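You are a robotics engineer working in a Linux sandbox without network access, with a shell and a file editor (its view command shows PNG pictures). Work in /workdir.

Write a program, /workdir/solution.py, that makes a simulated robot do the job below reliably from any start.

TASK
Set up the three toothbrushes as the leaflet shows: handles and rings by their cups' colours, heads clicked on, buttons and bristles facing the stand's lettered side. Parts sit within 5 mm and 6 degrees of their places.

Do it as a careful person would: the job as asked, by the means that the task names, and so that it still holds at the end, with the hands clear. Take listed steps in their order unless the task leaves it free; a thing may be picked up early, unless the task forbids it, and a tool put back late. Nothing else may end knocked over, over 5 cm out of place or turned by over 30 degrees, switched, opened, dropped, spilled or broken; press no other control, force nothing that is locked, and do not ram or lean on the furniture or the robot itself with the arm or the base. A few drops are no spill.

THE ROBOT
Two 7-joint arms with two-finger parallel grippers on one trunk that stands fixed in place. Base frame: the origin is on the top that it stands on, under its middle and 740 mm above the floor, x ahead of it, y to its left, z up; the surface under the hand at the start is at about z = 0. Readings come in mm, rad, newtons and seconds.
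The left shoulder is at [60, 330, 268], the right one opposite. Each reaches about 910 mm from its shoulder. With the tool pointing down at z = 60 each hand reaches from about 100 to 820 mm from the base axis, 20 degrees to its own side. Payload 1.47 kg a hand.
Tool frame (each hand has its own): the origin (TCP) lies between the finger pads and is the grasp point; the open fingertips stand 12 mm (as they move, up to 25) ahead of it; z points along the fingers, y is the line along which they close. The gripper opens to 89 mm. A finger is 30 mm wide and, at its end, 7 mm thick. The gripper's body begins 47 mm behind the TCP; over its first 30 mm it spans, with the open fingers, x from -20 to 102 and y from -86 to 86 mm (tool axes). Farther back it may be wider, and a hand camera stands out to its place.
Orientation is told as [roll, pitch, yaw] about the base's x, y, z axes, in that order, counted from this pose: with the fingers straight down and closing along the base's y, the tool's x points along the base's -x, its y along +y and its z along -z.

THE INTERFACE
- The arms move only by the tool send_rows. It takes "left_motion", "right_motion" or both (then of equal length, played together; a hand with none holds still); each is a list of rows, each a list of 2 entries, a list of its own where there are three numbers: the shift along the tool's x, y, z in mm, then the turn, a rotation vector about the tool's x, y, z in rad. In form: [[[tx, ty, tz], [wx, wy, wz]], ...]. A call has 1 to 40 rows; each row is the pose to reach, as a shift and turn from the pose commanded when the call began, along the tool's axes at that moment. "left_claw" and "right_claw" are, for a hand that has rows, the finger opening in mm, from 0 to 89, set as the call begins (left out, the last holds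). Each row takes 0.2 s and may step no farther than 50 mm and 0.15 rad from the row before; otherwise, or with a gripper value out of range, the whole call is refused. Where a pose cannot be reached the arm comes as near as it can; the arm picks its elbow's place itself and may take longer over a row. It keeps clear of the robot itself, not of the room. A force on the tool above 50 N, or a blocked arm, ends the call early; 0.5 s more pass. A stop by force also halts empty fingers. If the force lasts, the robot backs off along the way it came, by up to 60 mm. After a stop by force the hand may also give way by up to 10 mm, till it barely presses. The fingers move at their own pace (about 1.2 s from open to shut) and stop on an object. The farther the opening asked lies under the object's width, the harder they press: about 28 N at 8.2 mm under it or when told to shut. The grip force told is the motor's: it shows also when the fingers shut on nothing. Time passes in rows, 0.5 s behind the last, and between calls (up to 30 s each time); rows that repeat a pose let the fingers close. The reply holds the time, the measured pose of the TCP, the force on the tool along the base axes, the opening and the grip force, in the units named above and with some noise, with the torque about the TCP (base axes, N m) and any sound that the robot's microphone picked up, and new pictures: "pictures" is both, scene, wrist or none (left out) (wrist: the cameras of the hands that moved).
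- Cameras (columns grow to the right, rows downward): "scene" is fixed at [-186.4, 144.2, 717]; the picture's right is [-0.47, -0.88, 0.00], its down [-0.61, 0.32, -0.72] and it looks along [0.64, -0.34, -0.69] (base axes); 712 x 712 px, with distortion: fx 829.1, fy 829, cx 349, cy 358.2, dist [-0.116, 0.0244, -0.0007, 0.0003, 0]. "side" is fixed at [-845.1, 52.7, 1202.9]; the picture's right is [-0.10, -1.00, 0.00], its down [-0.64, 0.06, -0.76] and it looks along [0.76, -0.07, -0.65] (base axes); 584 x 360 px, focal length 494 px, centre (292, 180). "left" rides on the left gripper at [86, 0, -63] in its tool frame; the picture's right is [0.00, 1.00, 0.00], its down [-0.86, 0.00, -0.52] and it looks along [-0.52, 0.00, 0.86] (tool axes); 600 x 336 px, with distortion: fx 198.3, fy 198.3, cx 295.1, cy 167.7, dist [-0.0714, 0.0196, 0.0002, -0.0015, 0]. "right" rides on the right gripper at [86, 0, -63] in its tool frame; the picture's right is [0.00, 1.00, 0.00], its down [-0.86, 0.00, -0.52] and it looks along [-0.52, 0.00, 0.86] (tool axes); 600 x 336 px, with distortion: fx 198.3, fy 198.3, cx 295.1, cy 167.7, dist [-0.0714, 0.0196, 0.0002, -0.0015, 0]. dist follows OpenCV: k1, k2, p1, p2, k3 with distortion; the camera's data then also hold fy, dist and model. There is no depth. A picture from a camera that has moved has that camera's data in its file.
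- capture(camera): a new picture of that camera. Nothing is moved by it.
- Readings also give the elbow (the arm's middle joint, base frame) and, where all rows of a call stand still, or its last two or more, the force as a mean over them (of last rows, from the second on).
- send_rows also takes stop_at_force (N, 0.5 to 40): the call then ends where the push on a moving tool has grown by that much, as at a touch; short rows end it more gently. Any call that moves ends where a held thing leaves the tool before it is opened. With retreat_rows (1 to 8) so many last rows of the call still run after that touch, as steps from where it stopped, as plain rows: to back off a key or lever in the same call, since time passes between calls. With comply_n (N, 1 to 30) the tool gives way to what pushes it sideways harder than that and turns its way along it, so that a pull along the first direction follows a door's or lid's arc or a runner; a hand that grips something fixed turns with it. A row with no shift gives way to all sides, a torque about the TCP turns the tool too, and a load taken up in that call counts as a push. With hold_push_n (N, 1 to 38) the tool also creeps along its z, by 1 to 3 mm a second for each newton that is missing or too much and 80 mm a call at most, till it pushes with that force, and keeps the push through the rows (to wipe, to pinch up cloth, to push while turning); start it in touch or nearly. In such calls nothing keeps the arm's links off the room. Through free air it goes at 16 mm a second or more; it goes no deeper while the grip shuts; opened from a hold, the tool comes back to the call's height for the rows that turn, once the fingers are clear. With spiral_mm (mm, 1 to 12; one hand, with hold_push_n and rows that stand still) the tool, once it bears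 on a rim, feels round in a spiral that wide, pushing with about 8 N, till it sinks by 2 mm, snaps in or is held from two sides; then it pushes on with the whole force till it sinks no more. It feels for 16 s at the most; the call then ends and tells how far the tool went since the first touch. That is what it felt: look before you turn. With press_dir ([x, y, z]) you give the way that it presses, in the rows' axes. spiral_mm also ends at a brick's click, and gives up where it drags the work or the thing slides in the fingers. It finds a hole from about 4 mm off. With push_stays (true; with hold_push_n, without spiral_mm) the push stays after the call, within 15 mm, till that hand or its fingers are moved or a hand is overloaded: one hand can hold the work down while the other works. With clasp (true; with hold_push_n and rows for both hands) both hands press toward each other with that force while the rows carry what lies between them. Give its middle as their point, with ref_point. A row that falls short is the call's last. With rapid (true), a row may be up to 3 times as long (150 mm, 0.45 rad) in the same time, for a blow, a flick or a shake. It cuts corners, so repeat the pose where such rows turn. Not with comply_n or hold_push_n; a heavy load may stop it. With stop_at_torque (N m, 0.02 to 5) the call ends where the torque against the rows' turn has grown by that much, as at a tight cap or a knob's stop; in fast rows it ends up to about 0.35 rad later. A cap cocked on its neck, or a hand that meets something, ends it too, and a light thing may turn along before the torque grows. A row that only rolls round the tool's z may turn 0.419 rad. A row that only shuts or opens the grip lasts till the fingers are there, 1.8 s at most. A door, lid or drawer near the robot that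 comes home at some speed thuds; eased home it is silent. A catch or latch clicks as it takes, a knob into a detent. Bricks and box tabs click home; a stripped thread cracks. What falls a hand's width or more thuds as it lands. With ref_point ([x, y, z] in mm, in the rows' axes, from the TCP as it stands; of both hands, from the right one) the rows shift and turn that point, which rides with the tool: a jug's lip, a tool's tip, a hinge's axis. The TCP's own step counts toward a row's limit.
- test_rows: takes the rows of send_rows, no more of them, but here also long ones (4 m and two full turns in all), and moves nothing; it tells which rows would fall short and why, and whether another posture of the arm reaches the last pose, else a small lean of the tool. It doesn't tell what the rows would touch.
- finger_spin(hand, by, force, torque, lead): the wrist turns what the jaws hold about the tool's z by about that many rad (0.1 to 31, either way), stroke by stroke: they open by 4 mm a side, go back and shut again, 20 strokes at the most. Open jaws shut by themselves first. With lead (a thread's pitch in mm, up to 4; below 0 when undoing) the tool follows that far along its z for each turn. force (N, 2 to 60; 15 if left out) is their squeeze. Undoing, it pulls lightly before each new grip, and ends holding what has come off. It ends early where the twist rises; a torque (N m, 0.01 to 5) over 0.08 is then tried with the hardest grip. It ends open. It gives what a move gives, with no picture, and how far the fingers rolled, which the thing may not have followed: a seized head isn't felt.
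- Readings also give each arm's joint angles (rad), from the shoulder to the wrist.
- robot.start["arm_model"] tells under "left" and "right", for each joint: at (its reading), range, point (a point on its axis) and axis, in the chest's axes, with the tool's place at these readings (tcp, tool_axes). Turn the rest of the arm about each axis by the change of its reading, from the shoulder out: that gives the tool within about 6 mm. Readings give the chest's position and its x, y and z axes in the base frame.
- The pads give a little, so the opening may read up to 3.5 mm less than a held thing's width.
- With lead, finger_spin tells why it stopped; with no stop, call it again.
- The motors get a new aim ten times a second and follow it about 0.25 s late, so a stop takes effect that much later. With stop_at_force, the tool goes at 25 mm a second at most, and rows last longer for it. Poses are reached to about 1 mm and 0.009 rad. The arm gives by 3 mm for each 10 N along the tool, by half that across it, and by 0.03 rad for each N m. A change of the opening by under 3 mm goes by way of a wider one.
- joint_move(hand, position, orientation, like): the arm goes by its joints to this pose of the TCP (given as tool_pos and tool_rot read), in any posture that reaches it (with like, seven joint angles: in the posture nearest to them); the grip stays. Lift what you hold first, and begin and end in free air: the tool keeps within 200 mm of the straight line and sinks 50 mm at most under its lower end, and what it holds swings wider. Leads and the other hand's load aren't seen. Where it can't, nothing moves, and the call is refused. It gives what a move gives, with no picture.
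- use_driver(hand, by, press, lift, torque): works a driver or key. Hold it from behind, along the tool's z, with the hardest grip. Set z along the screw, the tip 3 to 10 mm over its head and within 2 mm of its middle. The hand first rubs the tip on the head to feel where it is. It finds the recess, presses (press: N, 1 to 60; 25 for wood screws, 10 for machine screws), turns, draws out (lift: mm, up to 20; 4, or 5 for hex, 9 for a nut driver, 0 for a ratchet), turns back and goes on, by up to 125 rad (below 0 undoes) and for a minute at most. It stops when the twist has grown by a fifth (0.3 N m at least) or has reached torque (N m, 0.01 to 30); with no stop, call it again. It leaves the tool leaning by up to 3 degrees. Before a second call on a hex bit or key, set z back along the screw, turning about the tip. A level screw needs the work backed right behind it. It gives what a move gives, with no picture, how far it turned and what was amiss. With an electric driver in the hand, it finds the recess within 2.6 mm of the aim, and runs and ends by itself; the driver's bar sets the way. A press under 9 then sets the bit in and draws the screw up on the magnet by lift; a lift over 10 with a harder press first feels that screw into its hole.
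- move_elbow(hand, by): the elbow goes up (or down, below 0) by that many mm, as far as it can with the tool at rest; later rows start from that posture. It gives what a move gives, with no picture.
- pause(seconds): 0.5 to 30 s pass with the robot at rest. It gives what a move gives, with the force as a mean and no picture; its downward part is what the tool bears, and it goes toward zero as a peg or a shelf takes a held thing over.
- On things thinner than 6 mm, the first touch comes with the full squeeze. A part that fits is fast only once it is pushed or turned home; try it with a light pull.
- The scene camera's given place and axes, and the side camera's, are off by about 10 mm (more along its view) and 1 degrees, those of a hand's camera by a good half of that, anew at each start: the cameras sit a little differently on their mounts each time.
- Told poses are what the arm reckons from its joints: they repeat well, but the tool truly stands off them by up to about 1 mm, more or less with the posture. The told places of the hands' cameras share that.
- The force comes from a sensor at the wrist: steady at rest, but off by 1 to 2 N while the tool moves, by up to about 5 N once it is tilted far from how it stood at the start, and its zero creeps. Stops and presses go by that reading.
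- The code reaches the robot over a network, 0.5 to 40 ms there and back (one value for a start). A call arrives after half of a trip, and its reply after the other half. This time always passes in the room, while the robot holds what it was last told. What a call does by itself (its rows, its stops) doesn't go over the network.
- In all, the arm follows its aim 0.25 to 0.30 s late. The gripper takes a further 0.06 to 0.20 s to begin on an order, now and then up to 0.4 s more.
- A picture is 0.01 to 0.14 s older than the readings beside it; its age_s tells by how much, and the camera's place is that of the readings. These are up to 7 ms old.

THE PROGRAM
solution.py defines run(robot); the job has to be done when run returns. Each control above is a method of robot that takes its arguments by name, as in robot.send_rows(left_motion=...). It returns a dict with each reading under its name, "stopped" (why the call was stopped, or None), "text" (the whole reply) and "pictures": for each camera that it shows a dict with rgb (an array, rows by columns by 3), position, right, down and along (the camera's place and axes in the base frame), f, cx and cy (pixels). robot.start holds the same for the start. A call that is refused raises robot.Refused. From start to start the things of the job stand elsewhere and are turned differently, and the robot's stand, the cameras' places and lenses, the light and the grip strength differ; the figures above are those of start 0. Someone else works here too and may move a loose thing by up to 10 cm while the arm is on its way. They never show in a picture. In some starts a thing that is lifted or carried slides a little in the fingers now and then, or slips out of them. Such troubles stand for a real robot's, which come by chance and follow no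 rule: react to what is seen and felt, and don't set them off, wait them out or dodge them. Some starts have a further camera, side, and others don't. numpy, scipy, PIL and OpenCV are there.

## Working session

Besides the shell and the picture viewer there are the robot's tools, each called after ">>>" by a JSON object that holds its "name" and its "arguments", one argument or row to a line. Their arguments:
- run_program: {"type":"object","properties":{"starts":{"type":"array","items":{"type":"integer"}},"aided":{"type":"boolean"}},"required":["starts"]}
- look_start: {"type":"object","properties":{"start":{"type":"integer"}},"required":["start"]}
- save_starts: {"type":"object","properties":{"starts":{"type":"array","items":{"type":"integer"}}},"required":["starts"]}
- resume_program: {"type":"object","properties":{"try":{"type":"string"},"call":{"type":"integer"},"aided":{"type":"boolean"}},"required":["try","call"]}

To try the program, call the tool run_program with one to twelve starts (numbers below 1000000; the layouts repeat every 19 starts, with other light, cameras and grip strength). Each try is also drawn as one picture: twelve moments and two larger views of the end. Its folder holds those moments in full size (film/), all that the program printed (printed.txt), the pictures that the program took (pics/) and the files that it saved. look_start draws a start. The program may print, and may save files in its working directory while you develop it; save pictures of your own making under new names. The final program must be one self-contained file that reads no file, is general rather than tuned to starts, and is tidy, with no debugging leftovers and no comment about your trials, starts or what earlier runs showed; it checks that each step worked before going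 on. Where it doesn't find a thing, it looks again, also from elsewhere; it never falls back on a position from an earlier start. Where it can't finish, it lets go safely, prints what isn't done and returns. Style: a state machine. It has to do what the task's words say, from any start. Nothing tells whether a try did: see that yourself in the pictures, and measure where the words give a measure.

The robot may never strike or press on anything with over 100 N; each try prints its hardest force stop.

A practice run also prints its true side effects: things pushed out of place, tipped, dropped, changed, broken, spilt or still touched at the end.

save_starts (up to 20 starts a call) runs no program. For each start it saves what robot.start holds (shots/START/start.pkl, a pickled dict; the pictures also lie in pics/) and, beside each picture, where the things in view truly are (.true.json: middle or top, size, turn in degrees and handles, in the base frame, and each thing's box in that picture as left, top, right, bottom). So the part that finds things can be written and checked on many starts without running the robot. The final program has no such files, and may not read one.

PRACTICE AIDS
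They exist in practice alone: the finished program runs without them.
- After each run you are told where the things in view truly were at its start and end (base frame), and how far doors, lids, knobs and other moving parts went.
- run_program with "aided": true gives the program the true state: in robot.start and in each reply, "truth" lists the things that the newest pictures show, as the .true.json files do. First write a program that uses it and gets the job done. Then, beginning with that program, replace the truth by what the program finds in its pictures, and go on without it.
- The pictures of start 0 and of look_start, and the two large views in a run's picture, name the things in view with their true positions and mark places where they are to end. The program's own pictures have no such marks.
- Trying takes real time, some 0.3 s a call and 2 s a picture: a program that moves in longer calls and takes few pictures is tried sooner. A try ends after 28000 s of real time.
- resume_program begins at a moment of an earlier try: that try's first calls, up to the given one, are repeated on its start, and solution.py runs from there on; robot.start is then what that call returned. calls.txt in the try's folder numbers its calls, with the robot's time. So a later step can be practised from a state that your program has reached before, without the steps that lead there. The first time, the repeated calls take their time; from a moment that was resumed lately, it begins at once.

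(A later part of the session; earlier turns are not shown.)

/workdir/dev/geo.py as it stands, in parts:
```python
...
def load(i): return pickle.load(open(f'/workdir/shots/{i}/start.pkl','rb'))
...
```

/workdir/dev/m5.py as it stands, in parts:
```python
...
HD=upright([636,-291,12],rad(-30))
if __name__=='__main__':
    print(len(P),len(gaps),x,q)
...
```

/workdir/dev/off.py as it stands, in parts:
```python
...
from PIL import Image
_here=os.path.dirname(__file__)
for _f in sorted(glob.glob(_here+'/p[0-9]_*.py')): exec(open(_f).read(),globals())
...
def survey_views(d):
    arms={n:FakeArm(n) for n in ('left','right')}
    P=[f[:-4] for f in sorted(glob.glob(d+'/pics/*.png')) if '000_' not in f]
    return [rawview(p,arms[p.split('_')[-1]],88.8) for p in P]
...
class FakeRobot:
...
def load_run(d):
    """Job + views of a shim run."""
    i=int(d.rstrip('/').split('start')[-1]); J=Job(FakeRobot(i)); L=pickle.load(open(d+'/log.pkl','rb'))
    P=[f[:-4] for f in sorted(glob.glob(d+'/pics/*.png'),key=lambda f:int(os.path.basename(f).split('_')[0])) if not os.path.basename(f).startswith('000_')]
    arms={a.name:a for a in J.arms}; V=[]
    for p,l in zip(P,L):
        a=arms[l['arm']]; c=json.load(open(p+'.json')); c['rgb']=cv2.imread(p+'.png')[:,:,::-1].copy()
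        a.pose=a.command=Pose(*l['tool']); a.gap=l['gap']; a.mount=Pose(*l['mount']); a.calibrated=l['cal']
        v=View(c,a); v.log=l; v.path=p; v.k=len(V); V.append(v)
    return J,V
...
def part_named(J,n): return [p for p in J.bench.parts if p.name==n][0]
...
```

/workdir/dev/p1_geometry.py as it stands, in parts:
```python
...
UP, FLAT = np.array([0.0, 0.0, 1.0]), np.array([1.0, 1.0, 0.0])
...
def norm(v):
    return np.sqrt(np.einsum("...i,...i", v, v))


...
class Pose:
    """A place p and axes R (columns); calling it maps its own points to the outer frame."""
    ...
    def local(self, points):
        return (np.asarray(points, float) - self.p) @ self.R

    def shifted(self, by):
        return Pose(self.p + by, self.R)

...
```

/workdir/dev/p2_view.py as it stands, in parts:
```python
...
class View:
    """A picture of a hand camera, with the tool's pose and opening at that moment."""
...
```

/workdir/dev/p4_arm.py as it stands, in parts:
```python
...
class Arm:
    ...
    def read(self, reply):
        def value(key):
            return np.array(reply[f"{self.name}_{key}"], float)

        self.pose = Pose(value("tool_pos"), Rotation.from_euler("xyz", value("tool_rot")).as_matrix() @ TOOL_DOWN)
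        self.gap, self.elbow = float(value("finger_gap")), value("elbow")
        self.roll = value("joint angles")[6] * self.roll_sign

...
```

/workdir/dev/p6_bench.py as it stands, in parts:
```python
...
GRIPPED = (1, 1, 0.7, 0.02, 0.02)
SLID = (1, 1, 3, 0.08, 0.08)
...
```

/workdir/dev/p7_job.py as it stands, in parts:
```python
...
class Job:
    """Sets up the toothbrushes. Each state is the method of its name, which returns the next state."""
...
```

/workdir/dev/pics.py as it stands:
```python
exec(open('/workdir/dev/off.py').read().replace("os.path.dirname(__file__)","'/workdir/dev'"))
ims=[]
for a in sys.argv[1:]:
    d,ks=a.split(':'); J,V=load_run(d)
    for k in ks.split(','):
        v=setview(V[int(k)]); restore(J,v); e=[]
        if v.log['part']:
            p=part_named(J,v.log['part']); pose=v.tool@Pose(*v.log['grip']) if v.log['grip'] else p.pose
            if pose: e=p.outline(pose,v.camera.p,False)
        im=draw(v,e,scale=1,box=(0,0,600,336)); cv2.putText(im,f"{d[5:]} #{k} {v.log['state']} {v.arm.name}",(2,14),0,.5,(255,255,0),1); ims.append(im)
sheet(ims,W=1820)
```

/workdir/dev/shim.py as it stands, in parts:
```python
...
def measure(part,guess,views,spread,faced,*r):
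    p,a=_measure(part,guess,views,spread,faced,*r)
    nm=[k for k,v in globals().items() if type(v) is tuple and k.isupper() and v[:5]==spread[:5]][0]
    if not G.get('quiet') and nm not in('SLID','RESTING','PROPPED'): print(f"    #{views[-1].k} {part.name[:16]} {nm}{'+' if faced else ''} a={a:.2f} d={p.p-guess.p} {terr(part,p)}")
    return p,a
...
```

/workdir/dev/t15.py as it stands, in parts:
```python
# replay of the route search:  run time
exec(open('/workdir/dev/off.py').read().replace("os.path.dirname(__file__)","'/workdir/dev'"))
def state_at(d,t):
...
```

```bash
cd /workdir && ls runs/024_start23; grep -c snap runs/024_start23/printed.txt; grep snap runs/024_start23/printed.txt; grep -v '^\.\.\.\.' runs/024_start23/printed.txt | cut -c1-150 | sed -n 1,106p | grep -E 'a=|mount' | cut -c1-100 | tail -50; python3 dev/pics.py runs/024_start23:40,41,42,43,47,52
```

```text
calls.txt
elb.pkl
film
film.png
log.pkl
pics
printed.txt
solution.py
1
      ! 478.3 heard: snap
    mount left [-0.6 -3.8 -1. ] [-0.2  0.1  0. ]
    mount right [-3.   0.5  4.4] [ 0.6  0.7 -0.6]
    #14 yellow handle STANDING a=1.00 d=[-0.8 -2.7 -0. ] err [-1.3 -0.8  0.1] yaw 25.5 tilt 0.4/0
    #14 yellow handle STANDING+ a=1.00 d=[-0.3  0.3  0. ] err [-1.5 -0.7  0.1] yaw 2.9 tilt 0.5/0
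    #15 yellow handle STANDING a=0.96 d=[0.1 1.  0. ] err [-1.3  0.1  0.1] yaw 2.9 tilt 0.6/0
    #15 yellow handle STANDING+ a=0.97 d=[-0.2  0.3  0. ] err [-1.4  0.2  0.1] yaw 2.5 tilt 0.7/0
    #16 yellow handle GRIPPED+ a=0.85 d=[-0.6 -0.4  0.5] err [-2.   0.6  0. ] yaw 0.9 tilt 0.4/0
    #17 yellow handle IN_CUP a=0.92 d=[-0. -0.  0.] err [-1.9 -0.2  0. ] yaw 1.8 tilt 0.3/0
    #17 yellow handle IN_CUP+ a=0.94 d=[-0.  0.  0.] err [-1.9 -0.1  0.1] yaw 1.0 tilt 0.3/0
    #18 pink handle STANDING a=0.87 d=[ 0.1 -0.3  0. ] err [-1.4  0.3  0.3] yaw -29.4 tilt 0.8/0
    #18 pink handle STANDING+ a=0.93 d=[-1.   0.   0.1] err [-2.   0.2  0.3] yaw 1.0 tilt 1.0/0
    #19 pink handle STANDING a=1.00 d=[ 0.3 -1.3  0. ] err [-1.9 -0.4  0.4] yaw 1.1 tilt 0.6/0
    #19 pink handle STANDING+ a=0.99 d=[-0.1 -1.   0.1] err [-2.  -0.9  0.5] yaw -1.1 tilt 0.6/0
    #20 pink handle GRIPPED+ a=0.85 d=[-0.6  0.2  0. ] err [-2.5  0.6  0.7] yaw -2.5 tilt 0.2/0
    #21 pink handle IN_CUP a=0.90 d=[ 0.  -0.   0.1] err [-2.5  0.2  0.1] yaw -2.3 tilt 0.5/0
    #21 pink handle IN_CUP+ a=0.93 d=[-0.  0.  0.] err [-2.5  0.2  0.1] yaw -0.6 tilt 0.5/0
    #22 teal handle STANDING a=1.00 d=[ 1.5 -0.7 -0.1] err [-0.9 -1.1 -0.1] yaw -9.5 tilt 0.1/0
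    #22 teal handle STANDING+ a=1.00 d=[-0.1 -0.  -0. ] err [-1.  -1.1 -0.1] yaw 0.6 tilt 0.1/0
    #23 teal handle STANDING a=1.00 d=[-0.6 -0.3 -0. ] err [-1.4 -1.2 -0.1] yaw 0.6 tilt 0.2/0
    #23 teal handle STANDING+ a=1.00 d=[-0.3  0.   0. ] err [-1.6 -1.1 -0.1] yaw -0.7 tilt 0.3/0
    #24 teal handle GRIPPED+ a=0.85 d=[-0.5 -0.1  0.3] err [-2.   0.6  0.1] yaw -0.7 tilt 0.4/0
    #25 teal handle IN_CUP a=0.92 d=[ 0.1 -0.  -0. ] err [-2.  -0.2 -0. ] yaw -0.1 tilt 0.4/0
    #25 teal handle IN_CUP+ a=0.94 d=[-0.1  0.1 -0. ] err [-2.  -0.1 -0.1] yaw -0.1 tilt 0.4/0
    #26 yellow ring STANDING a=1.00 d=[-0.5 -1.9 -0. ] err [-1.8 -0.2  0.2] tilt 0.1/0
    #27 yellow ring GRIPPED a=0.96 d=[-0.3  0.  -0.2] err [-1.2 -0.4 -0. ] tilt 0.0/1
    #27 yellow handle IN_CUP+ a=0.85 d=[-0.1  0.1  0. ] err [-1.7  0.2  0.1] yaw 0.8 tilt 0.3/0
    #28 yellow handle IN_CUP+ a=0.76 d=[-0. -0.  0.] err [-2.3  0.1  0.1] yaw 0.5 tilt 0.3/0
    #29 pink ring STANDING a=1.00 d=[1.1 2.1 0. ] err [-1.4  0.3  0.1] tilt 0.2/0
    #30 pink ring GRIPPED a=1.00 d=[-0.9  0.7 -0.3] err [-0.9 -0.1 -1. ] tilt 0.5/0
    #30 pink handle IN_CUP+ a=0.72 d=[0.  0.1 0. ] err [-1.7  1.   0.1] yaw 0.1 tilt 0.6/0
    #31 pink handle IN_CUP+ a=0.72 d=[-0.  0.  0.] err [-1.9  0.6  0.1] yaw 1.2 tilt 0.6/0
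    #32 teal ring STANDING a=1.00 d=[1.1 2.9 0. ] err [-1.   0.6  0.1] tilt 0.1/0
    #33 teal ring GRIPPED a=0.65 d=[0.1 0.6 0.1] err [-1.6 -0.8  0.4] tilt 0.3/10
    #33 teal handle IN_CUP+ a=0.44 d=[ 0.  -0.1 -0. ] err [-2.4 -0.2 -0.1] yaw -1.0 tilt 0.4/0
    #34 teal handle IN_CUP+ a=0.79 d=[ 0.1 -0.1 -0. ] err [-2.6  0.3 -0.1] yaw -1.8 tilt 0.6/0
    #35 teal handle IN_CUP+ a=0.79 d=[-0.2  0.2 -0. ] err [-2.1 -0.3 -0.1] yaw -0.1 tilt 0.3/0
    #36 head for the yel STANDING a=0.97 d=[-1.7 -0.  -0. ] err [-0.9 -0.4 -0.5] yaw 20.5 tilt 0.1/0
    #36 head for the yel STANDING+ a=0.96 d=[0. 0. 0.] err [-0.8 -0.  -0.5] yaw 0.2 tilt 0.4/0
    #37 head for the yel STANDING a=1.00 d=[ 0.5 -0.3 -0. ] err [-0.3 -0.3 -0.5] yaw 0.2 tilt 0.3/0
    #37 head for the yel STANDING+ a=0.94 d=[ 0.1 -0.1  0. ] err [-0.  -0.3 -0.5] yaw 0.6 tilt 0.4/0
    #38 head for the yel GRIPPED+ a=0.72 d=[-0.4 -0.2  0.2] err [-1.4 -0.7  0.4] yaw 0.9 tilt 0.3/0
    #38 yellow handle IN_CUP+ a=0.97 d=[-0.2 -0.1  0.1] err [-2.4 -0.3  0.2] yaw 0.5 tilt 0.4/0
    #39 yellow handle IN_CUP+ a=0.77 d=[-0. -0.  0.] err [-2.2  0.7  0.2] yaw 0.4 tilt 0.3/0
    #39 head for the yel ON_SHAFT a=0.97 d=[ 0.1 -0.1 -0.1] err [-1.2 -0.5 -0.4] yaw 0.8 tilt 0.0/0
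    #39 head for the yel ON_SHAFT+ a=0.96 d=[-0.  -0.   0.2] err [-1.  -0.6 -0.1] yaw 1.0 tilt 0.2/0
```

View /tmp/a.png

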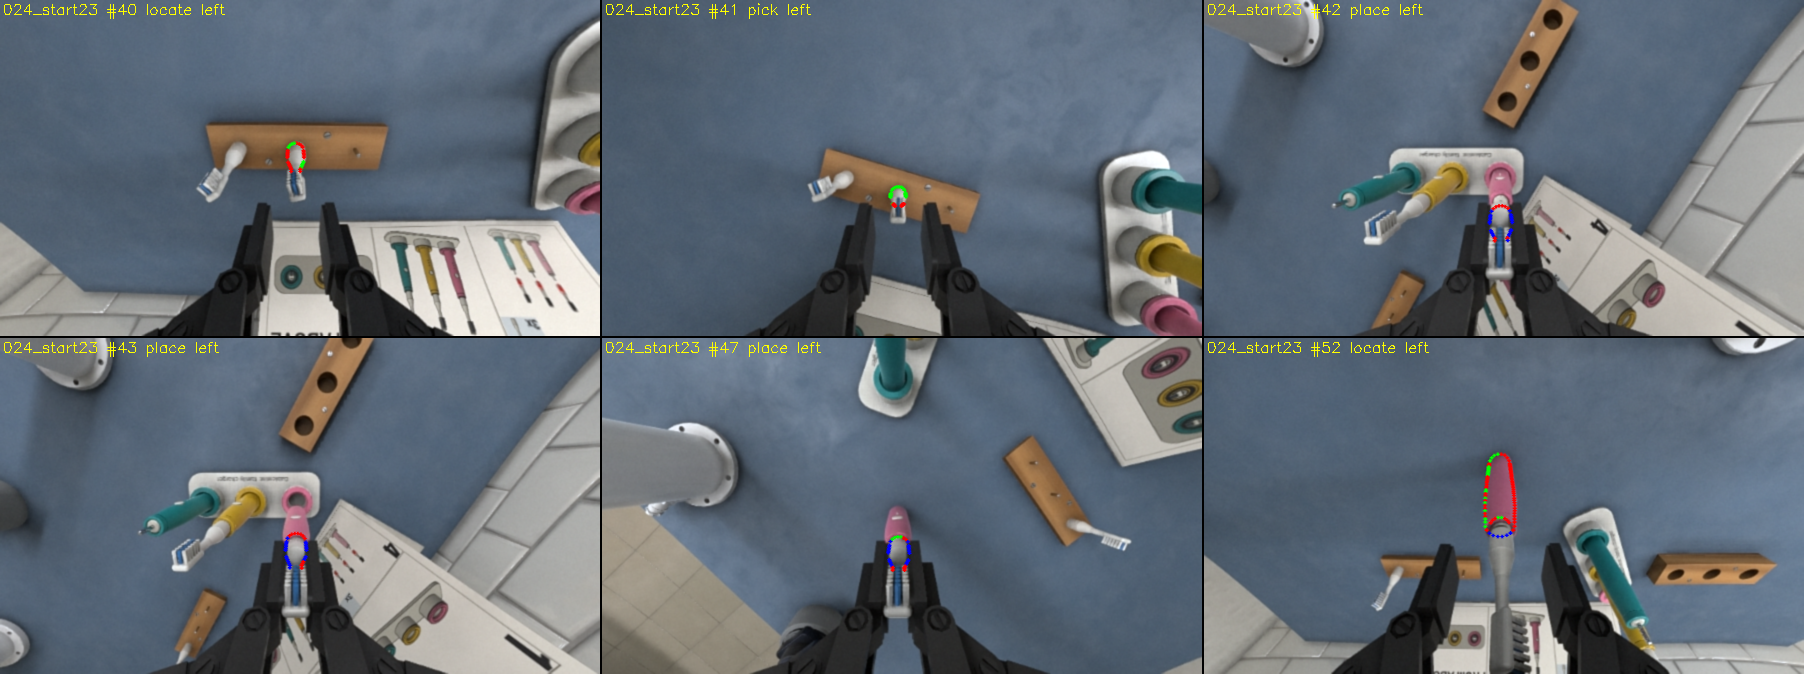

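```bash
cd /workdir && cat > dev/t16.py <<'E'
# dataset of held parts: prior grip, truth, view
exec(open('/workdir/dev/off.py').read().replace("os.path.dirname(__file__)","'/workdir/dev'"))
def held_views(runs):
    for d in runs:
        if not os.path.exists(d+'/log.pkl'): continue
        L=pickle.load(open(d+'/log.pkl','rb'))
        if not L or 'grip' not in L[0]: continue
        i=int(d.split('start')[-1]); J=Job(FakeRobot(i)); arms={a.name:a for a in J.arms}
        P=[f[:-4] for f in sorted(glob.glob(d+'/pics/*.png'),key=lambda f:int(os.path.basename(f).split('_')[0])) if not os.path.basename(f).startswith('000_')]
        if len(P)!=len(L): continue
        for k,(p,l) in enumerate(zip(P,L)):
            if l['state']!='place' or not l['grip'] or not l['truth'] or (L[k-1]['state']=='place'): continue
            a=arms[l['arm']]; c=json.load(open(p+'.json')); c['rgb']=cv2.imread(p+'.png')[:,:,::-1].copy()
            a.pose=a.command=Pose(*l['tool']); a.gap=l['gap']; a.mount=Pose(*l['mount']); a.calibrated=l['cal']
            v=View(c,a); v.log=l; v.k=k; v.d=d
            part=part_named(J,l['part']); kind=type(part).__name__.lower()
            held=v.tool@Pose(*l['grip']); c=held((0,-1.45 if kind=='head' else 0,part.height/2))
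            T=[t for t in l['truth'] if kind in t['name'] and (kind=='head' or part.colour in t['name'])]
            if not T: continue
            t=min(T,key=lambda t:norm(c-t['centre']))
            yield J,a,part,v,held,t
if __name__=='__main__':
  n=0
  for J,a,part,v,held,t in held_views(sorted(glob.glob('runs/0[12]*'))):
    kind=type(part).__name__.lower(); n+=1
    c=held((0,-1.45 if kind=='head' else 0,part.height/2)); e=(t['centre']-c)@held.R
    if norm(e[:2])>3.5 or abs(e[2])>2 or abs(t['tilt']-np.degrees(held.tilt))>2.5: print(v.d[5:],v.k,part.name[:14],'true-prior',e.round(1),'tilt',t['tilt'],np.degrees(held.tilt).round(1),'lean',np.degrees(np.arccos(-v.tool.R[2,2])).round(),'gap',v.gap)
  print(n)
E
python3 dev/t16.py
```

```text
Traceback (most recent call last):
  File "/workdir/dev/t16.py", line 24, in <module>
    for J,a,part,v,held,t in held_views(sorted(glob.glob('runs/0[12]*'))):
                             ~~~~~~~~~~^^^^^^^^^^^^^^^^^^^^^^^^^^^^^^^^^^
  File "/workdir/dev/t16.py", line 7, in held_views
    if not L or 'grip' not in L[0]: continue
                ^^^^^^^^^^^^^^^^^^
ValueError: The truth value of an array with more than one element is ambiguous. Use a.any() or a.all()
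```

```bash
cd /workdir && sed -i "s/if not L or 'grip' not in L\[0\]: continue/if not len(L) or not isinstance(L[0],dict) or 'grip' not in L[0]: continue/" dev/t16.py && python3 dev/t16.py
```

```text
017_start5 15 yellow handle true-prior [ 1.6  1.4 -5.4] tilt 1 0.1 lean 1.0 gap 23.2
018_start5 24 teal handle true-prior [  0.    3.3 -45.1] tilt 1 0.3 lean 23.0 gap 4.3
019_start4 16 yellow handle true-prior [  1.2  -0.2 -45.3] tilt 1 0.2 lean 0.0 gap 4.6
019_start4 32 yellow ring true-prior [-0.2  0.7  0.1] tilt 180 0.2 lean 24.0 gap 22.4
021_start6 36 pink ring true-prior [ 1.5 -0.3 -0.3] tilt 180 0.0 lean 0.0 gap 22.4
021_start7 28 yellow handle true-prior [ 0.7  4.  -2.5] tilt 1 0.2 lean 56.0 gap 26.0
021_start8 34 pink ring true-prior [-0.1  0.6  7. ] tilt 180 0.1 lean 0.0 gap 22.4
023_start16 34 pink ring true-prior [ 3.4  0.2 -2.8] tilt 3 0.2 lean 24.0 gap 22.4
023_start16 46 head for the p true-prior [ 0.  -3.6  0.1] tilt 0 0.0 lean 24.0 gap 11.0
024_start19 24 teal handle true-prior [ 0.1  0.2 -3.1] tilt 0 0.1 lean 0.0 gap 23.1
024_start19 44 head for the y true-prior [ 0.2  0.6 -2.5] tilt 0 0.2 lean 24.0 gap 11.2
024_start19 48 head for the p true-prior [  0.5   2.5 -45.3] tilt 5 0.1 lean 24.0 gap 11.6
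024_start19 66 head for the p true-prior [-1.5  1.3 -0.6] tilt 3 0.2 lean 48.0 gap 14.0
024_start20 20 pink handle true-prior [ -0.6   0.3 -29.5] tilt 0 0.3 lean 1.0 gap 22.4
024_start20 24 pink handle true-prior [ -1.2   0.6 -45.3] tilt 0 0.2 lean 0.0 gap 4.4
024_start20 38 yellow ring true-prior [-0.5 -0.8 -1.1] tilt 5 0.1 lean 0.0 gap 22.8
024_start23 33 teal ring true-prior [ 0.8  2.  -0.4] tilt 10 0.2 lean 36.0 gap 22.5
024_start4 24 teal handle true-prior [ 0.2  0.4 -3. ] tilt 0 0.1 lean 0.0 gap 23.2
024_start4 61 head for the y true-prior [1.6 1.2 0.2] tilt 3 0.3 lean 49.0 gap 14.1
024_start4 70 head for the y true-prior [ 0.8  0.5 -0.1] tilt 4 0.2 lean 49.0 gap 14.1
024_start5 34 pink ring true-prior [-0.2 -0.9 -0.8] tilt 5 0.1 lean 0.0 gap 22.8
024_start5 47 head for the y true-prior [-1.2  5.8 -1.1] tilt 81 90.0 lean 30.0 gap 15.5
024_start5 57 head for the y true-prior [1.  0.7 0. ] tilt 5 0.3 lean 49.0 gap 14.0
024_start8 24 teal handle true-prior [ 0.6  0.7 -4. ] tilt 0 0.3 lean 0.0 gap 23.2
024_start8 27 yellow ring true-prior [-0.8 -0.5 -0.1] tilt 3 0.1 lean 24.0 gap 22.4
326
```

```bash
cd /workdir && cat > /tmp/g1.py <<'E'
__name__='x'
exec(open('/workdir/dev/t16.py').read())
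import sys
half=int(sys.argv[1]); out=[]
runs=sorted(glob.glob('runs/0[12]*'))
for J,a,part,v,held,t in held_views(runs[half::2]):
    kind=type(part).__name__.lower()
    if held.tilt>.5: continue
    part.held=True; faced=part.MARK is not None and np.degrees(np.arccos(-v.tool.R[2,2]))<40
    pivot=min(held.local(v.tool.p)[2],part.height-4); R={}
    def rec(n,g,sp):
        p,ag=measure(part,g,[v],(*sp,part.TWIST),faced,pivot)
        c=p((0,-1.45 if kind=='head' else 0,part.height/2)); R[n]=(ag,c-t['centre'],np.degrees(p.tilt),(p.p-held.p)[2])
    rec('grip',held,GRIPPED); rec('tilt',held,(1,1,.7,.08,.08))
    for s in range(0,part.height//3,5):
        if kind=='handle' and abs((t['centre']-held((0,0,83)))[2])<2 and v.k%3: continue
        rec(('old',s),held.shifted(-s*UP),SLID); rec(('new',s),held.shifted(-s*UP),(1,1,3,.02,.02))
    out.append((v.d,v.k,kind,t['tilt'],held((0,-1.45 if kind=='head' else 0,part.height/2))-t['centre'],R))
pickle.dump(out,open(f'/tmp/g1_{half}.pkl','wb'))
E
(python3 /tmp/g1.py 0 & python3 /tmp/g1.py 1; wait); cat > /tmp/g2.py <<'E'
import pickle,numpy as np
np.set_printoptions(precision=1,suppress=True,linewidth=170)
D=pickle.load(open('/tmp/g1_0.pkl','rb'))+pickle.load(open('/tmp/g1_1.pkl','rb'))
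def pick(R,which,bonus):
    c=[(R['grip'][0]+.15,'grip')]+[(r[0]+bonus.get(k,0),k) for k,r in R.items() if (k=='tilt' and which=='new') or (type(k) is tuple and k[0]==which)]
    return max(c,key=lambda x:x[0])[1]
for which,bonus in (('old',{}),('new',{}),('new',{'tilt':.1})):
  print('==',which,bonus)
  for kind in('handle','ring','head'):
    E=[]
    for d,k,kd,tilt,prior,R in D:
        if kd!=kind: continue
        n=pick(R,which,bonus); ag,e,tl,dz=R[n]
        if ag<.6: e=prior; tl=0
        tilt=min(tilt,180-tilt)
        E.append([np.hypot(*e[:2]),abs(e[2]),abs(tl-tilt)])
        if (abs(e[2])>2.5 or abs(tl-tilt)>2.5) : print('   ',d[5:],k,kind,n,'a %.2f/%.2f'%(ag,R['grip'][0]),e,'tilt %.1f/%d'%(tl,tilt))
    print(kind,len(E),np.percentile(E,[50,90,100],0).T.ravel())
E
python3 /tmp/g2.py
```

```text
== old {}
    019_start4 16 handle ('old', 40) a 0.69/0.47 [1.1 2.8 5.2] tilt 3.5/1
    024_start8 24 handle grip a 0.74/0.74 [1.4 2.3 2.8] tilt 0.6/0
    017_start5 15 handle grip a 0.73/0.73 [-1.7 -2.5  4.6] tilt 1.1/1
    024_start20 20 handle ('old', 20) a 0.67/0.46 [-3.7 -4.3  8. ] tilt 5.9/0
    024_start20 24 handle ('old', 40) a 0.63/0.46 [-2.4 -3.8  6. ] tilt 3.4/0
handle 133 [0.9 1.9 5.7 0.3 0.7 8.  0.4 0.7 5.9]
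    017_start1 26 ring ('old', 0) a 0.82/0.52 [ 1.2  0.4 -1.3] tilt 3.0/0
    019_start2 31 ring ('old', 0) a 0.80/0.50 [-1.5 -1.  -1.3] tilt 5.9/1
    019_start2 37 ring ('old', 0) a 0.70/0.52 [ 0.2 -0.6 -0.8] tilt 8.0/0
    019_start4 42 ring ('old', 0) a 0.77/0.42 [ 1.2 -0.5 -0.7] tilt 4.9/0
    023_start11 67 ring ('old', 0) a 0.62/0.38 [ 0.   1.1 -1.4] tilt 3.3/0
    023_start13 33 ring ('old', 0) a 0.68/0.52 [-1.1  0.8 -0. ] tilt 5.7/0
    023_start15 33 ring ('old', 0) a 0.74/0.43 [ 1.4 -0.2 -1.3] tilt 6.2/0
    023_start6 44 ring ('old', 0) a 0.68/0.46 [1.  0.4 0.4] tilt 5.8/0
    024_start23 33 ring grip a 0.65/0.65 [-1.6 -0.8  0.4] tilt 0.3/10
    024_start25 27 ring ('old', 0) a 0.60/0.40 [ 1.6 -0.4 -0.1] tilt 6.0/0
    024_start8 27 ring grip a 0.92/0.92 [ 0.7  0.2 -0.4] tilt 0.0/3
    016_start0 43 ring ('old', 0) a 0.67/0.48 [ 0.1 -0.3 -0.1] tilt 6.2/0
    018_start2 34 ring ('old', 0) a 0.75/0.52 [-0.4 -0.9 -0.7] tilt 7.7/0
    022_start7 42 ring ('old', 0) a 0.65/0.48 [-0.5 -0.8 -1.7] tilt 7.7/0
    024_start20 38 ring grip a 0.74/0.74 [-0.7 -0.9  0.5] tilt 0.1/5
    024_start5 34 ring grip a 0.76/0.76 [-0.4  0.3  0.5] tilt 0.1/5
    024_start5 37 ring ('old', 0) a 0.68/0.50 [-0.3  0.6 -0.1] tilt 3.6/0
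ring 97 [1.  1.8 3.4 0.5 1.3 1.9 0.3 4.9 9.7]
    024_start19 48 head ('old', 25) a 0.45/0.18 [-2.2  0.9 45.4] tilt 0.0/5
    024_start23 42 head ('old', 15) a 0.88/0.72 [  0.3  -2.  -10. ] tilt 5.5/1
    024_start4 70 head grip a 0.59/0.59 [-0.6 -0.7  0.1] tilt 0.0/4
    024_start26 52 head ('old', 25) a 0.60/0.26 [ -1.3  -2.8 -22.6] tilt 6.7/1
    024_start5 57 head grip a 0.46/0.46 [ 0.6  1.  -0. ] tilt 0.0/5
head 92 [ 1.1  1.9  3.2  0.4  1.  45.4  0.5  1.2  5.7]
== new {}
    019_start4 16 handle ('new', 35) a 0.71/0.47 [1.2 2.2 5.3] tilt 1.5/1
    024_start8 24 handle grip a 0.74/0.74 [1.4 2.3 2.8] tilt 0.6/0
    017_start5 15 handle grip a 0.73/0.73 [-1.7 -2.5  4.6] tilt 1.1/1
    024_start20 24 handle ('new', 35) a 0.64/0.46 [-2.7 -4.1  7.8] tilt 2.7/0
handle 133 [0.9 1.8 4.9 0.3 0.7 7.8 0.4 0.7 2.7]
    018_start1 30 ring ('new', 0) a 0.83/0.65 [ 0.8 -1.6 -3.3] tilt 0.2/0
    019_start2 31 ring tilt a 0.88/0.50 [-0.4 -0.9 -0.5] tilt 6.4/1
    019_start4 42 ring tilt a 0.71/0.42 [ 0.9 -0.3 -0.5] tilt 5.1/0
    023_start13 33 ring tilt a 0.68/0.52 [-1.1  0.9 -0.1] tilt 5.6/0
    023_start15 33 ring tilt a 0.74/0.43 [ 1.  -0.1 -1. ] tilt 6.3/0
    023_start6 44 ring tilt a 0.64/0.46 [1.1 0.4 0.3] tilt 5.6/0
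    024_start19 30 ring ('new', 0) a 1.00/0.77 [ 0.8  0.5 -2.7] tilt 0.2/0
    024_start23 33 ring grip a 0.65/0.65 [-1.6 -0.8  0.4] tilt 0.3/10
    024_start25 27 ring tilt a 0.60/0.40 [ 1.5 -0.5 -0. ] tilt 6.2/0
    024_start8 27 ring grip a 0.92/0.92 [ 0.7  0.2 -0.4] tilt 0.0/3
    016_start0 43 ring tilt a 0.67/0.48 [ 0.2 -0.3 -0.2] tilt 6.3/0
    018_start2 34 ring tilt a 0.71/0.52 [ 0.1 -0.7  0. ] tilt 6.6/0
    023_start16 34 ring ('new', 0) a 0.63/0.42 [ 1.6  3.  -0.4] tilt 0.4/3
    024_start20 38 ring grip a 0.74/0.74 [-0.7 -0.9  0.5] tilt 0.1/5
    024_start5 34 ring grip a 0.76/0.76 [-0.4  0.3  0.5] tilt 0.1/5
    024_start5 37 ring tilt a 0.72/0.50 [-0.3  0.7 -0.2] tilt 3.7/0
ring 97 [1.  1.8 3.4 0.5 1.4 3.3 0.3 4.9 9.7]
    024_start19 48 head ('new', 20) a 0.45/0.18 [-2.2  0.9 45.4] tilt 0.0/5
    024_start4 70 head grip a 0.59/0.59 [-0.6 -0.7  0.1] tilt 0.0/4
    024_start5 57 head grip a 0.46/0.46 [ 0.6  1.  -0. ] tilt 0.0/5
head 92 [ 1.1  1.9  3.2  0.4  1.  45.4  0.5  1.   5. ]
== new {'tilt': 0.1}
    019_start4 16 handle ('new', 35) a 0.71/0.47 [1.2 2.2 5.3] tilt 1.5/1
    024_start8 24 handle grip a 0.74/0.74 [1.4 2.3 2.8] tilt 0.6/0
    017_start5 15 handle grip a 0.73/0.73 [-1.7 -2.5  4.6] tilt 1.1/1
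    024_start20 24 handle ('new', 35) a 0.64/0.46 [-2.7 -4.1  7.8] tilt 2.7/0
handle 133 [0.9 1.8 5.  0.3 0.7 7.8 0.4 0.7 2.7]
    018_start1 30 ring ('new', 0) a 0.83/0.65 [ 0.8 -1.6 -3.3] tilt 0.2/0
    019_start2 31 ring tilt a 0.88/0.50 [-0.4 -0.9 -0.5] tilt 6.4/1
    019_start4 32 ring tilt a 0.74/0.65 [ 0.3 -1.2  0.1] tilt 4.2/0
    019_start4 39 ring tilt a 0.70/0.62 [ 0.5 -0.8 -0.1] tilt 4.7/0
    019_start4 42 ring tilt a 0.71/0.42 [ 0.9 -0.3 -0.5] tilt 5.1/0
    023_start13 33 ring tilt a 0.68/0.52 [-1.1  0.9 -0.1] tilt 5.6/0
    023_start15 33 ring tilt a 0.74/0.43 [ 1.  -0.1 -1. ] tilt 6.3/0
    023_start17 27 ring tilt a 0.71/0.57 [-0.3 -1.4 -0.3] tilt 4.2/0
    023_start17 37 ring tilt a 0.83/0.70 [-0.7 -1.5 -0.5] tilt 4.3/0
    023_start6 44 ring tilt a 0.64/0.46 [1.1 0.4 0.3] tilt 5.6/0
    024_start19 30 ring ('new', 0) a 1.00/0.77 [ 0.8  0.5 -2.7] tilt 0.2/0
    024_start23 33 ring tilt a 0.74/0.65 [-1.7 -0.7  0.4] tilt 1.8/10
    024_start25 27 ring tilt a 0.60/0.40 [ 1.5 -0.5 -0. ] tilt 6.2/0
    024_start8 27 ring grip a 0.92/0.92 [ 0.7  0.2 -0.4] tilt 0.0/3
    016_start0 43 ring tilt a 0.67/0.48 [ 0.2 -0.3 -0.2] tilt 6.3/0
    018_start2 28 ring tilt a 0.70/0.62 [ 0.2  0.7 -0.3] tilt 2.9/0
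    018_start2 34 ring tilt a 0.71/0.52 [ 0.1 -0.7  0. ] tilt 6.6/0
    019_start5 36 ring tilt a 0.64/0.58 [-0.4 -0.  -0.4] tilt 5.4/0
    022_start7 42 ring tilt a 0.61/0.48 [ 0.5 -0.6 -0.7] tilt 8.0/0
    023_start12 33 ring tilt a 0.75/0.65 [-0.   1.1 -1. ] tilt 6.9/0
    023_start14 30 ring tilt a 0.73/0.59 [ 0.8  0.  -0.8] tilt 6.5/0
    023_start14 33 ring tilt a 0.64/0.50 [ 2.  -0.  -0.5] tilt 5.3/0
    023_start16 34 ring ('new', 0) a 0.63/0.42 [ 1.6  3.  -0.4] tilt 0.4/3
    023_start8 30 ring tilt a 0.74/0.62 [-0.1 -1.8 -0.9] tilt 5.1/2
    024_start20 38 ring grip a 0.74/0.74 [-0.7 -0.9  0.5] tilt 0.1/5
    024_start20 41 ring tilt a 0.64/0.57 [ 0.3 -0.9 -1. ] tilt 4.7/0
    024_start5 34 ring grip a 0.76/0.76 [-0.4  0.3  0.5] tilt 0.1/5
    024_start5 37 ring tilt a 0.72/0.50 [-0.3  0.7 -0.2] tilt 3.7/0
ring 97 [1.  1.7 3.4 0.5 1.3 3.3 0.3 5.5 8.2]
    023_start15 42 head tilt a 0.71/0.62 [-0.9  1.2  0.4] tilt 4.5/0
    024_start19 48 head tilt a 0.44/0.18 [-2.2  0.9 45.4] tilt 0.0/5
    024_start4 70 head grip a 0.59/0.59 [-0.6 -0.7  0.1] tilt 0.0/4
    023_start16 46 head tilt a 0.72/0.67 [2.3 0.8 0. ] tilt 3.0/0
    024_start20 56 head tilt a 0.79/0.71 [-0.3  0.7 -0.4] tilt 3.2/0
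    024_start5 57 head grip a 0.46/0.46 [ 0.6  1.  -0. ] tilt 0.0/5
head 92 [ 1.1  1.9  2.8  0.4  1.  45.4  0.5  1.2  5. ]
```

```bash
cd /workdir && grep -v '^\.\.\.\.' runs/024_start19/printed.txt | cut -c1-150 | grep -n "" | sed -n '58,215p' | grep -v -E 'STANDING(\+)? a=(1.00|0.9)' 
```

```text
58:    grip [ 0.4 -1.1  0.5] [ 0. -0. -0.] err [-0.9 -1.1 -0.6] tilt 0.3/0
59:    #27 yellow handle IN_CUP+ a=0.88 d=[-0.  0.  0.] err [-0.1 -1.1  0.1] yaw -0.3 tilt 0.1/0
60:    push True [-0.2 -0.4 -0.5] gap 22.4
61:[340s/556] inspect yellow ring
62:    #28 yellow handle IN_CUP+ a=0.71 d=[-0.1  0.   0. ] err [-0.1 -1.1  0.2] yaw 0.2 tilt 0.2/0
63:    seated True left askew [-0.2] False
64:[342s/560] locate pink ring
65:[342s/560] pick pink ring
66:    hover right [240.   0.] 1.0 roll -1.68 unreachable 0
68:[368s/589] place pink ring
69:    #30 pink ring GRIPPED a=0.73 d=[-1.2  1.  -0.9] err [-0.5  0.8 -1.3] tilt 0.2/0
70:    grip [-0.2  0.8  2.5] [-0.1 -2.4 -0. ] err [ 0.9  0.5 -2.9] tilt 2.5/0
71:    #30 pink handle IN_CUP+ a=0.88 d=[-0.  0.  0.] err [-0.8  0.1  0.1] yaw 0.4 tilt 0.4/0
72:    push True [ 1.1  0.2 -2.1] gap 22.4
73:[388s/621] inspect pink ring
74:    #31 pink handle IN_CUP+ a=0.68 d=[-0.1 -0.1  0. ] err [-0.7  0.3  0.2] yaw 1.3 tilt 0.6/0
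75:    seated True right askew [1.3] False
76:[392s/626] locate teal ring
77:[392s/626] pick teal ring
78:    hover left [180.   0.] 1.0 roll -2.12 unreachable 0
80:[424s/664] place teal ring
81:      ! 426.2 heard: thud
82:      ! 427.3 stopped in row 3 (left hand): the held thing left the tool; the commanded pose is now the measured one
83:place (teal ring): stopped in row 3 (left hand): the held thing left the tool; the commanded pose is now the measured one
84:[427s/669] recover teal ring
85:[435s/675] search teal ring
86:    find [33, 34, 35] [ 214.9 -267.9    4. ] err [-1.1 -1.9  0. ] tilt 0.1/0
87:[450s/694] locate teal ring
88:[450s/694] pick teal ring
89:    hover right [ 40. -36.] 1.0 roll 2.68 unreachable 42
91:[478s/812] place teal ring
92:    #37 teal ring GRIPPED a=0.88 d=[-0.8  1.2 -0.3] err [ 0.1  0.5 -0.2] tilt 0.3/0
93:    grip [1.  0.2 1.1] [0.  0.1 0. ] err [ 0.1  0.5 -0.2] tilt 0.3/0
94:    #37 teal handle IN_CUP+ a=0.51 d=[-0.  -0.4  0. ] err [ 0.7 -3.4 -0.1] yaw 3.2 tilt 1.5/0
95:    push False [-0.8 -0.7  8. ] gap 22.4
96:    #38 teal ring GRIPPED a=0.88 d=[ 0.   0.2 -0.2] err [-0.1  0.1 -0.3] tilt 0.2/1
97:    grip [0.  0.1 0.3] [-0.1  0.2  0. ] err [-0.1  0.1 -0.3] tilt 0.2/1
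98:    #38 teal handle IN_CUP+ a=0.68 d=[-0.  -0.1  0. ] err [ 0.7 -3.5 -0.1] yaw 3.5 tilt 1.8/0
99:    push False [-1.4 -0.6  7.8] gap 22.4
100:    #39 teal ring GRIPPED a=0.83 d=[ 0.1 -0.  -0.2] err [ 0.2  0.7 -0.5] tilt 0.1/2
101:    grip [-0.2  0.1  0.1] [-0.   0.2  0. ] err [ 0.2  0.7 -0.5] tilt 0.1/2
102:    #39 teal handle IN_CUP+ a=0.37 d=[ 0. -0.  0.] err [ 1.3 -2.6 -0. ] yaw 6.8 tilt 1.3/0
103:    #40 teal handle IN_CUP+ a=0.76 d=[-0.   0.3 -0. ] err [ 0.2 -0.9 -0.1] yaw 2.2 tilt 0.4/0
104:    push True [ 0.3 -0.3 -0.2] gap 22.4
105:[556s/908] inspect teal ring
106:    #41 teal handle IN_CUP+ a=0.85 d=[-0.  0. -0.] err [-0.9  0.1 -0.1] yaw 0.1 tilt 0.4/0
107:    seated True right askew [-2.3] False
108:[560s/914] locate head for the yellow handle
111:[575s/929] pick head for the yellow handle
112:    hover right [ 0. 24.] 57.0 roll 2.44 unreachable 0
115:[586s/944] place head for the yellow handle
116:    #44 head for the yel GRIPPED+ a=0.67 d=[-2.4  0.8 -0.7] err [-2.1  1.   1.7] yaw 0.3 tilt 1.5/0
117:    grip [1.6 0.4 2.2] [ 0.1 -0.1 -0. ] err [-1.1  0.8 -0.2] yaw 0.3 tilt 0.1/0
118:    #44 yellow handle IN_CUP+ a=0.95 d=[ 0.1 -0.2  0. ] err [-1.1  0.4  0.2] yaw -0.1 tilt 0.2/0
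119:      ! 610.7 heard: snap
120:    push True [1.8 1.5 0.5] gap 11.2
121:[615s/994] inspect head for the yellow handle
122:    #45 yellow handle IN_CUP+ a=0.74 d=[ 0. -0.  0.] err [-1.7 -0.1  0.2] yaw -0.5 tilt 0.4/0
123:    #45 head for the yel ON_SHAFT a=0.92 d=[ 0.3 -0.1  0.2] err [-0.7  0.3 -0.1] yaw 0.2 tilt 0.0/0
124:    #45 head for the yel ON_SHAFT+ a=0.94 d=[ 0.2 -0.  -0.1] err [-0.5  0.3 -0.1] yaw 0.5 tilt 0.2/0
125:    seated True right askew [-0.7, 0.3] True
126:[618s/998] locate head for the pink handle
129:[632s/1009] pick head for the pink handle
130:    hover right [  0. -24.] 57.0 roll 2.31 unreachable 0
131:    #47 head for the pin STANDING a=0.64 d=[0.9 0.8 0. ] err [-0.5  0.6 -0.5] yaw -0.4 tilt 0.2/0
132:    #47 head for the pin STANDING+ a=0.82 d=[-0.4 -0.3  0. ] err [-0.9  0.3 -0.4] yaw -1.1 tilt 0.2/0
133:[645s/1021] place head for the pink handle
134:    #48 head for the pin GRIPPED+ a=0.18 d=[ 0.5 -0.4  0.2] err [-1.5  0.9 45.5] yaw 0.3 tilt 0.7/5
135:    grip [0. 0. 0.] [0. 0. 0.] err [-2.2  0.9 45.4] yaw 0.3 tilt 0.1/5
136:    #48 pink handle IN_CUP+ a=0.25 d=[ 0.  -0.3  0. ] err [ 6.3 -8.2 -0.9] yaw 4.9 tilt 1.1/6
137:    #49 pink handle IN_CUP+ a=0.46 d=[-0.1  0.  -0. ] err [-0.6  0.6  0.2] yaw 4.8 tilt 0.4/0
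138:    push False [ -0.2   0.  -13.1] gap 11.6
139:      ! 674.5 heard: thud
140:      ! 676.2 heard: thud, thud
141:    #50 head for the pin GRIPPED+ a=0.27 d=[-0.5  0.6 -0. ] err [-35.9   7.5  25.5] yaw 1.8 tilt 0.4/67
142:    grip [0. 0. 0.] [0. 0. 0.] err [-35.6   7.   25.5] yaw 1.8 tilt 0.1/67
143:    #50 pink handle IN_CUP+ a=0.53 d=[-0.   0.2 -0. ] err [0.2 0.9 0.1] yaw 11.4 tilt 1.2/0
144:    #51 head for the pin GRIPPED+ a=0.16 d=[-0.1  1.8 -0.1] err [-33.9  15.   25.7] yaw 1.5 tilt 0.6/67
145:    grip [0. 0. 0.] [0. 0. 0.] err [-33.9  13.7  25.7] yaw 1.5 tilt 0.1/67
146:    #51 pink handle IN_CUP+ a=0.57 d=[-0.2 -0.  -0. ] err [-1.3  0.4  0.1] yaw 8.9 tilt 0.8/0
147:    push False [  0.3  -0.1 -14.1] gap 11.6
148:    #52 head for the pin GRIPPED+ a=0.16 d=[-0.2 -0.  -0. ] err [-26.6  11.6  33.8] yaw -2.0 tilt 0.1/47
149:    grip [-8.6 -1.5 21.4] [-1.5 -0.6  0. ] err [-26.7  10.5  10.8] yaw -2.0 tilt 1.5/47
150:    #52 pink handle IN_CUP+ a=0.54 d=[ 0.1  0.  -0. ] err [-1.9 -0.1  0.1] yaw 6.4 tilt 0.5/0
151:place (head for the pink handle): it doesn't go into its place
152:[697s/1121] recover head for the pink handle
153:[697s/1125] place head for the pink handle
154:    #53 head for the pin GRIPPED+ a=0.48 d=[0.6 0.  0. ] err [-25.5  14.4   9.7] yaw -1.7 tilt 0.4/48
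155:    grip [0. 0. 0.] [0. 0. 0.] err [-25.9  14.4   9.7] yaw -1.7 tilt 0.1/48
156:    push True [0.4 0.3 0.9] gap 11.6
157:[722s/1145] locate head for the pink handle
158:    #54 head for the pin STANDING a=0.00 d=[0. 0. 0.] err [-0.3 56.7 32.5] yaw 17.0 tilt 0.0/92
159:    #55 head for the pin STANDING a=0.00 d=[0. 0. 0.] err [-0.3 56.7 32.5] yaw 17.0 tilt 0.0/92
160:    #56 head for the pin STANDING a=0.00 d=[0. 0. 0.] err [-0.3 56.7 32.5] yaw 17.0 tilt 0.0/92
161:    find [54, 55, 56] [ 197.3 -139.6   39.5] err [-27.8  15.4  32.5] yaw 92.0 tilt 0.1/92
162:[730s/1156] locate head for the pink handle
163:    #57 head for the pin STANDING a=0.47 d=[-0.8 -1.4 -0. ] err [-28.6  14.   32.5] yaw 92.0 tilt 0.1/92
164:    #58 head for the pin STANDING a=0.44 d=[ 1.1  0.1 -0. ] err [-26.7  15.5  32.5] yaw 92.0 tilt 0.1/92
166:    #60 head for the pin STANDING a=0.56 d=[ 1.8 -1.1 -0. ] err [-26.6  10.7  32.5] yaw 92.1 tilt 0.8/92
167:    #61 head for the pin STANDING a=0.39 d=[-2.2 -0.4  0. ] err [-30.6  11.3  32.5] yaw 92.1 tilt 0.7/92
168:    #62 head for the pin STANDING a=0.36 d=[-5.   0.4  0. ] err [-33.4  12.1  32.5] yaw 92.1 tilt 0.7/92
169:    find [60, 61, 62] [ 224.1 -155.3    7.9] err [ 0.1  0.7 -0.5] yaw 16.7 tilt 89.7/92
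170:[773s/1202] locate head for the pink handle
171:    #63 head for the pin LYING x1 a=1.00 at [ 224.4 -155.     8.1] err [ 0.4  1.  -0.4] yaw 16.0 tilt 90.1/92
172:    #64 head for the pin LYING x2 a=1.00 at [ 224.4 -155.2    8. ] err [ 0.4  0.8 -0.4] yaw 16.7 tilt 90.6/92
173:[797s/1226] pick head for the pink handle
174:    hover left [  0. -42.] 50.0 roll -2.16 unreachable 0
175:    #65 head for the pin LYING x3 a=1.00 at [ 224.6 -155.4    8. ] err [ 0.6  0.6 -0.4] yaw 16.7 tilt 90.4/92
176:[817s/1248] place head for the pink handle
177:    #66 head for the pin GRIPPED a=0.63 d=[-1.9  0.2  0.5] err [-0.4 -1.6  1.1] yaw -90.9 tilt 1.0/3
178:    grip [-0.7 -1.9 -0. ] [-0.2  0.7 -0. ] err [-0.4 -1.6  1.1] yaw -90.9 tilt 1.0/3
179:    push True [ 0.4 -0.9  1.8] gap 14.0
180:[848s/1291] locate head for the pink handle
183:[860s/1302] pick head for the pink handle
184:    hover left [0. 0.] 57.0 roll -0.86 unreachable 2
185:    #68 head for the pin STANDING a=0.89 d=[-0.4 -0.   0. ] err [-0.4 -1.5 -0.5] yaw -0.4 tilt 0.1/0
187:[873s/1316] place head for the pink handle
188:    #69 head for the pin GRIPPED+ a=0.88 d=[-0.3 -0.8  0.3] err [-0.2 -1.4 -0.2] yaw -0.4 tilt 0.3/0
189:    grip [ 0.  -0.8 -0.3] [-0.2  0.1  0. ] err [-0.2 -1.4 -0.2] yaw -0.4 tilt 0.3/0
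190:    #69 pink handle IN_CUP+ a=0.70 d=[ 0.1 -0.1  0. ] err [-1.9 -0.5  0.1] yaw 6.7 tilt 0.8/0
191:      ! 892.4 heard: snap
192:    push True [ 1.8 -1.4  0.6] gap 11.2
193:[897s/1358] inspect head for the pink handle
194:    #70 pink handle IN_CUP+ a=0.70 d=[ 0.2 -0.   0. ] err [-0.7 -1.2  0.2] yaw 3.7 tilt 0.6/0
195:    #70 head for the pin ON_SHAFT a=0.92 d=[ 0.2 -0.8  0.3] err [-1.9 -1.8 -0.1] yaw -0.7 tilt 0.2/0
196:    #70 head for the pin ON_SHAFT+ a=0.86 d=[0.5 0.1 1.1] err [-1.2 -1.7  1.1] yaw 0.1 tilt 0.4/0
197:    seated True left askew [-8.7, 0.7] True
198:[899s/1362] align head for the pink handle
199:    hover right [0. 0.] 57.0 roll -2.19 unreachable 0
201:    #71 head for the pin STANDING+ a=0.87 d=[ 0.4 -0.1 -0. ] err [-0.7 -0.2  1.1] yaw 0.5 tilt 0.8/0
202:[930s/1397] inspect head for the pink handle
203:    #72 pink handle IN_CUP+ a=0.69 d=[0.2 0.  0. ] err [-1.8 -0.   0.2] yaw -1.0 tilt 0.6/0
204:    #72 head for the pin ON_SHAFT a=0.94 d=[0.6 0.6 1. ] err [-1.4  0.8  0.7] yaw -4.7 tilt 0.1/0
205:    #72 head for the pin ON_SHAFT+ a=0.86 d=[ 0.4 -0.   0.5] err [-0.9  0.6  1.2] yaw -0.2 tilt 0.4/0
206:    seated True right askew [-9.3, 4.6] True
207:[934s/1402] align head for the pink handle
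208:    hover right [0. 0.] 57.0 roll -2.26 unreachable 0
209:    #73 head for the pin STANDING a=0.86 d=[-0.4 -0.1  0. ] err [-1.2  0.5  1.2] yaw -0.2 tilt 0.5/0
210:    #73 head for the pin STANDING+ a=0.82 d=[ 0.4 -0.1  0. ] err [-0.6  0.4  1.2] yaw 0.1 tilt 0.8/0
211:[948s/1422] inspect head for the pink handle
212:    #74 pink handle IN_CUP+ a=0.69 d=[ 0.1 -0.   0. ] err [-1.5 -0.4  0.2] yaw -2.8 tilt 0.6/0
213:    #74 head for the pin ON_SHAFT a=0.97 d=[0.5 0.3 1.2] err [-1.   0.9  0.9] yaw -6.7 tilt 0.1/0
214:    #74 head for the pin ON_SHAFT+ a=0.87 d=[ 0.3 -0.1  0.6] err [-0.5  0.6  1.5] yaw 0.2 tilt 0.4/0
215:    seated True right askew [-9.2, 6.9] True
```

```bash
cd /workdir && python3 dev/pics.py runs/024_start19:48,49,50 runs/024_start26:52 runs/024_start20:20,24
```

```text
(no output)
```

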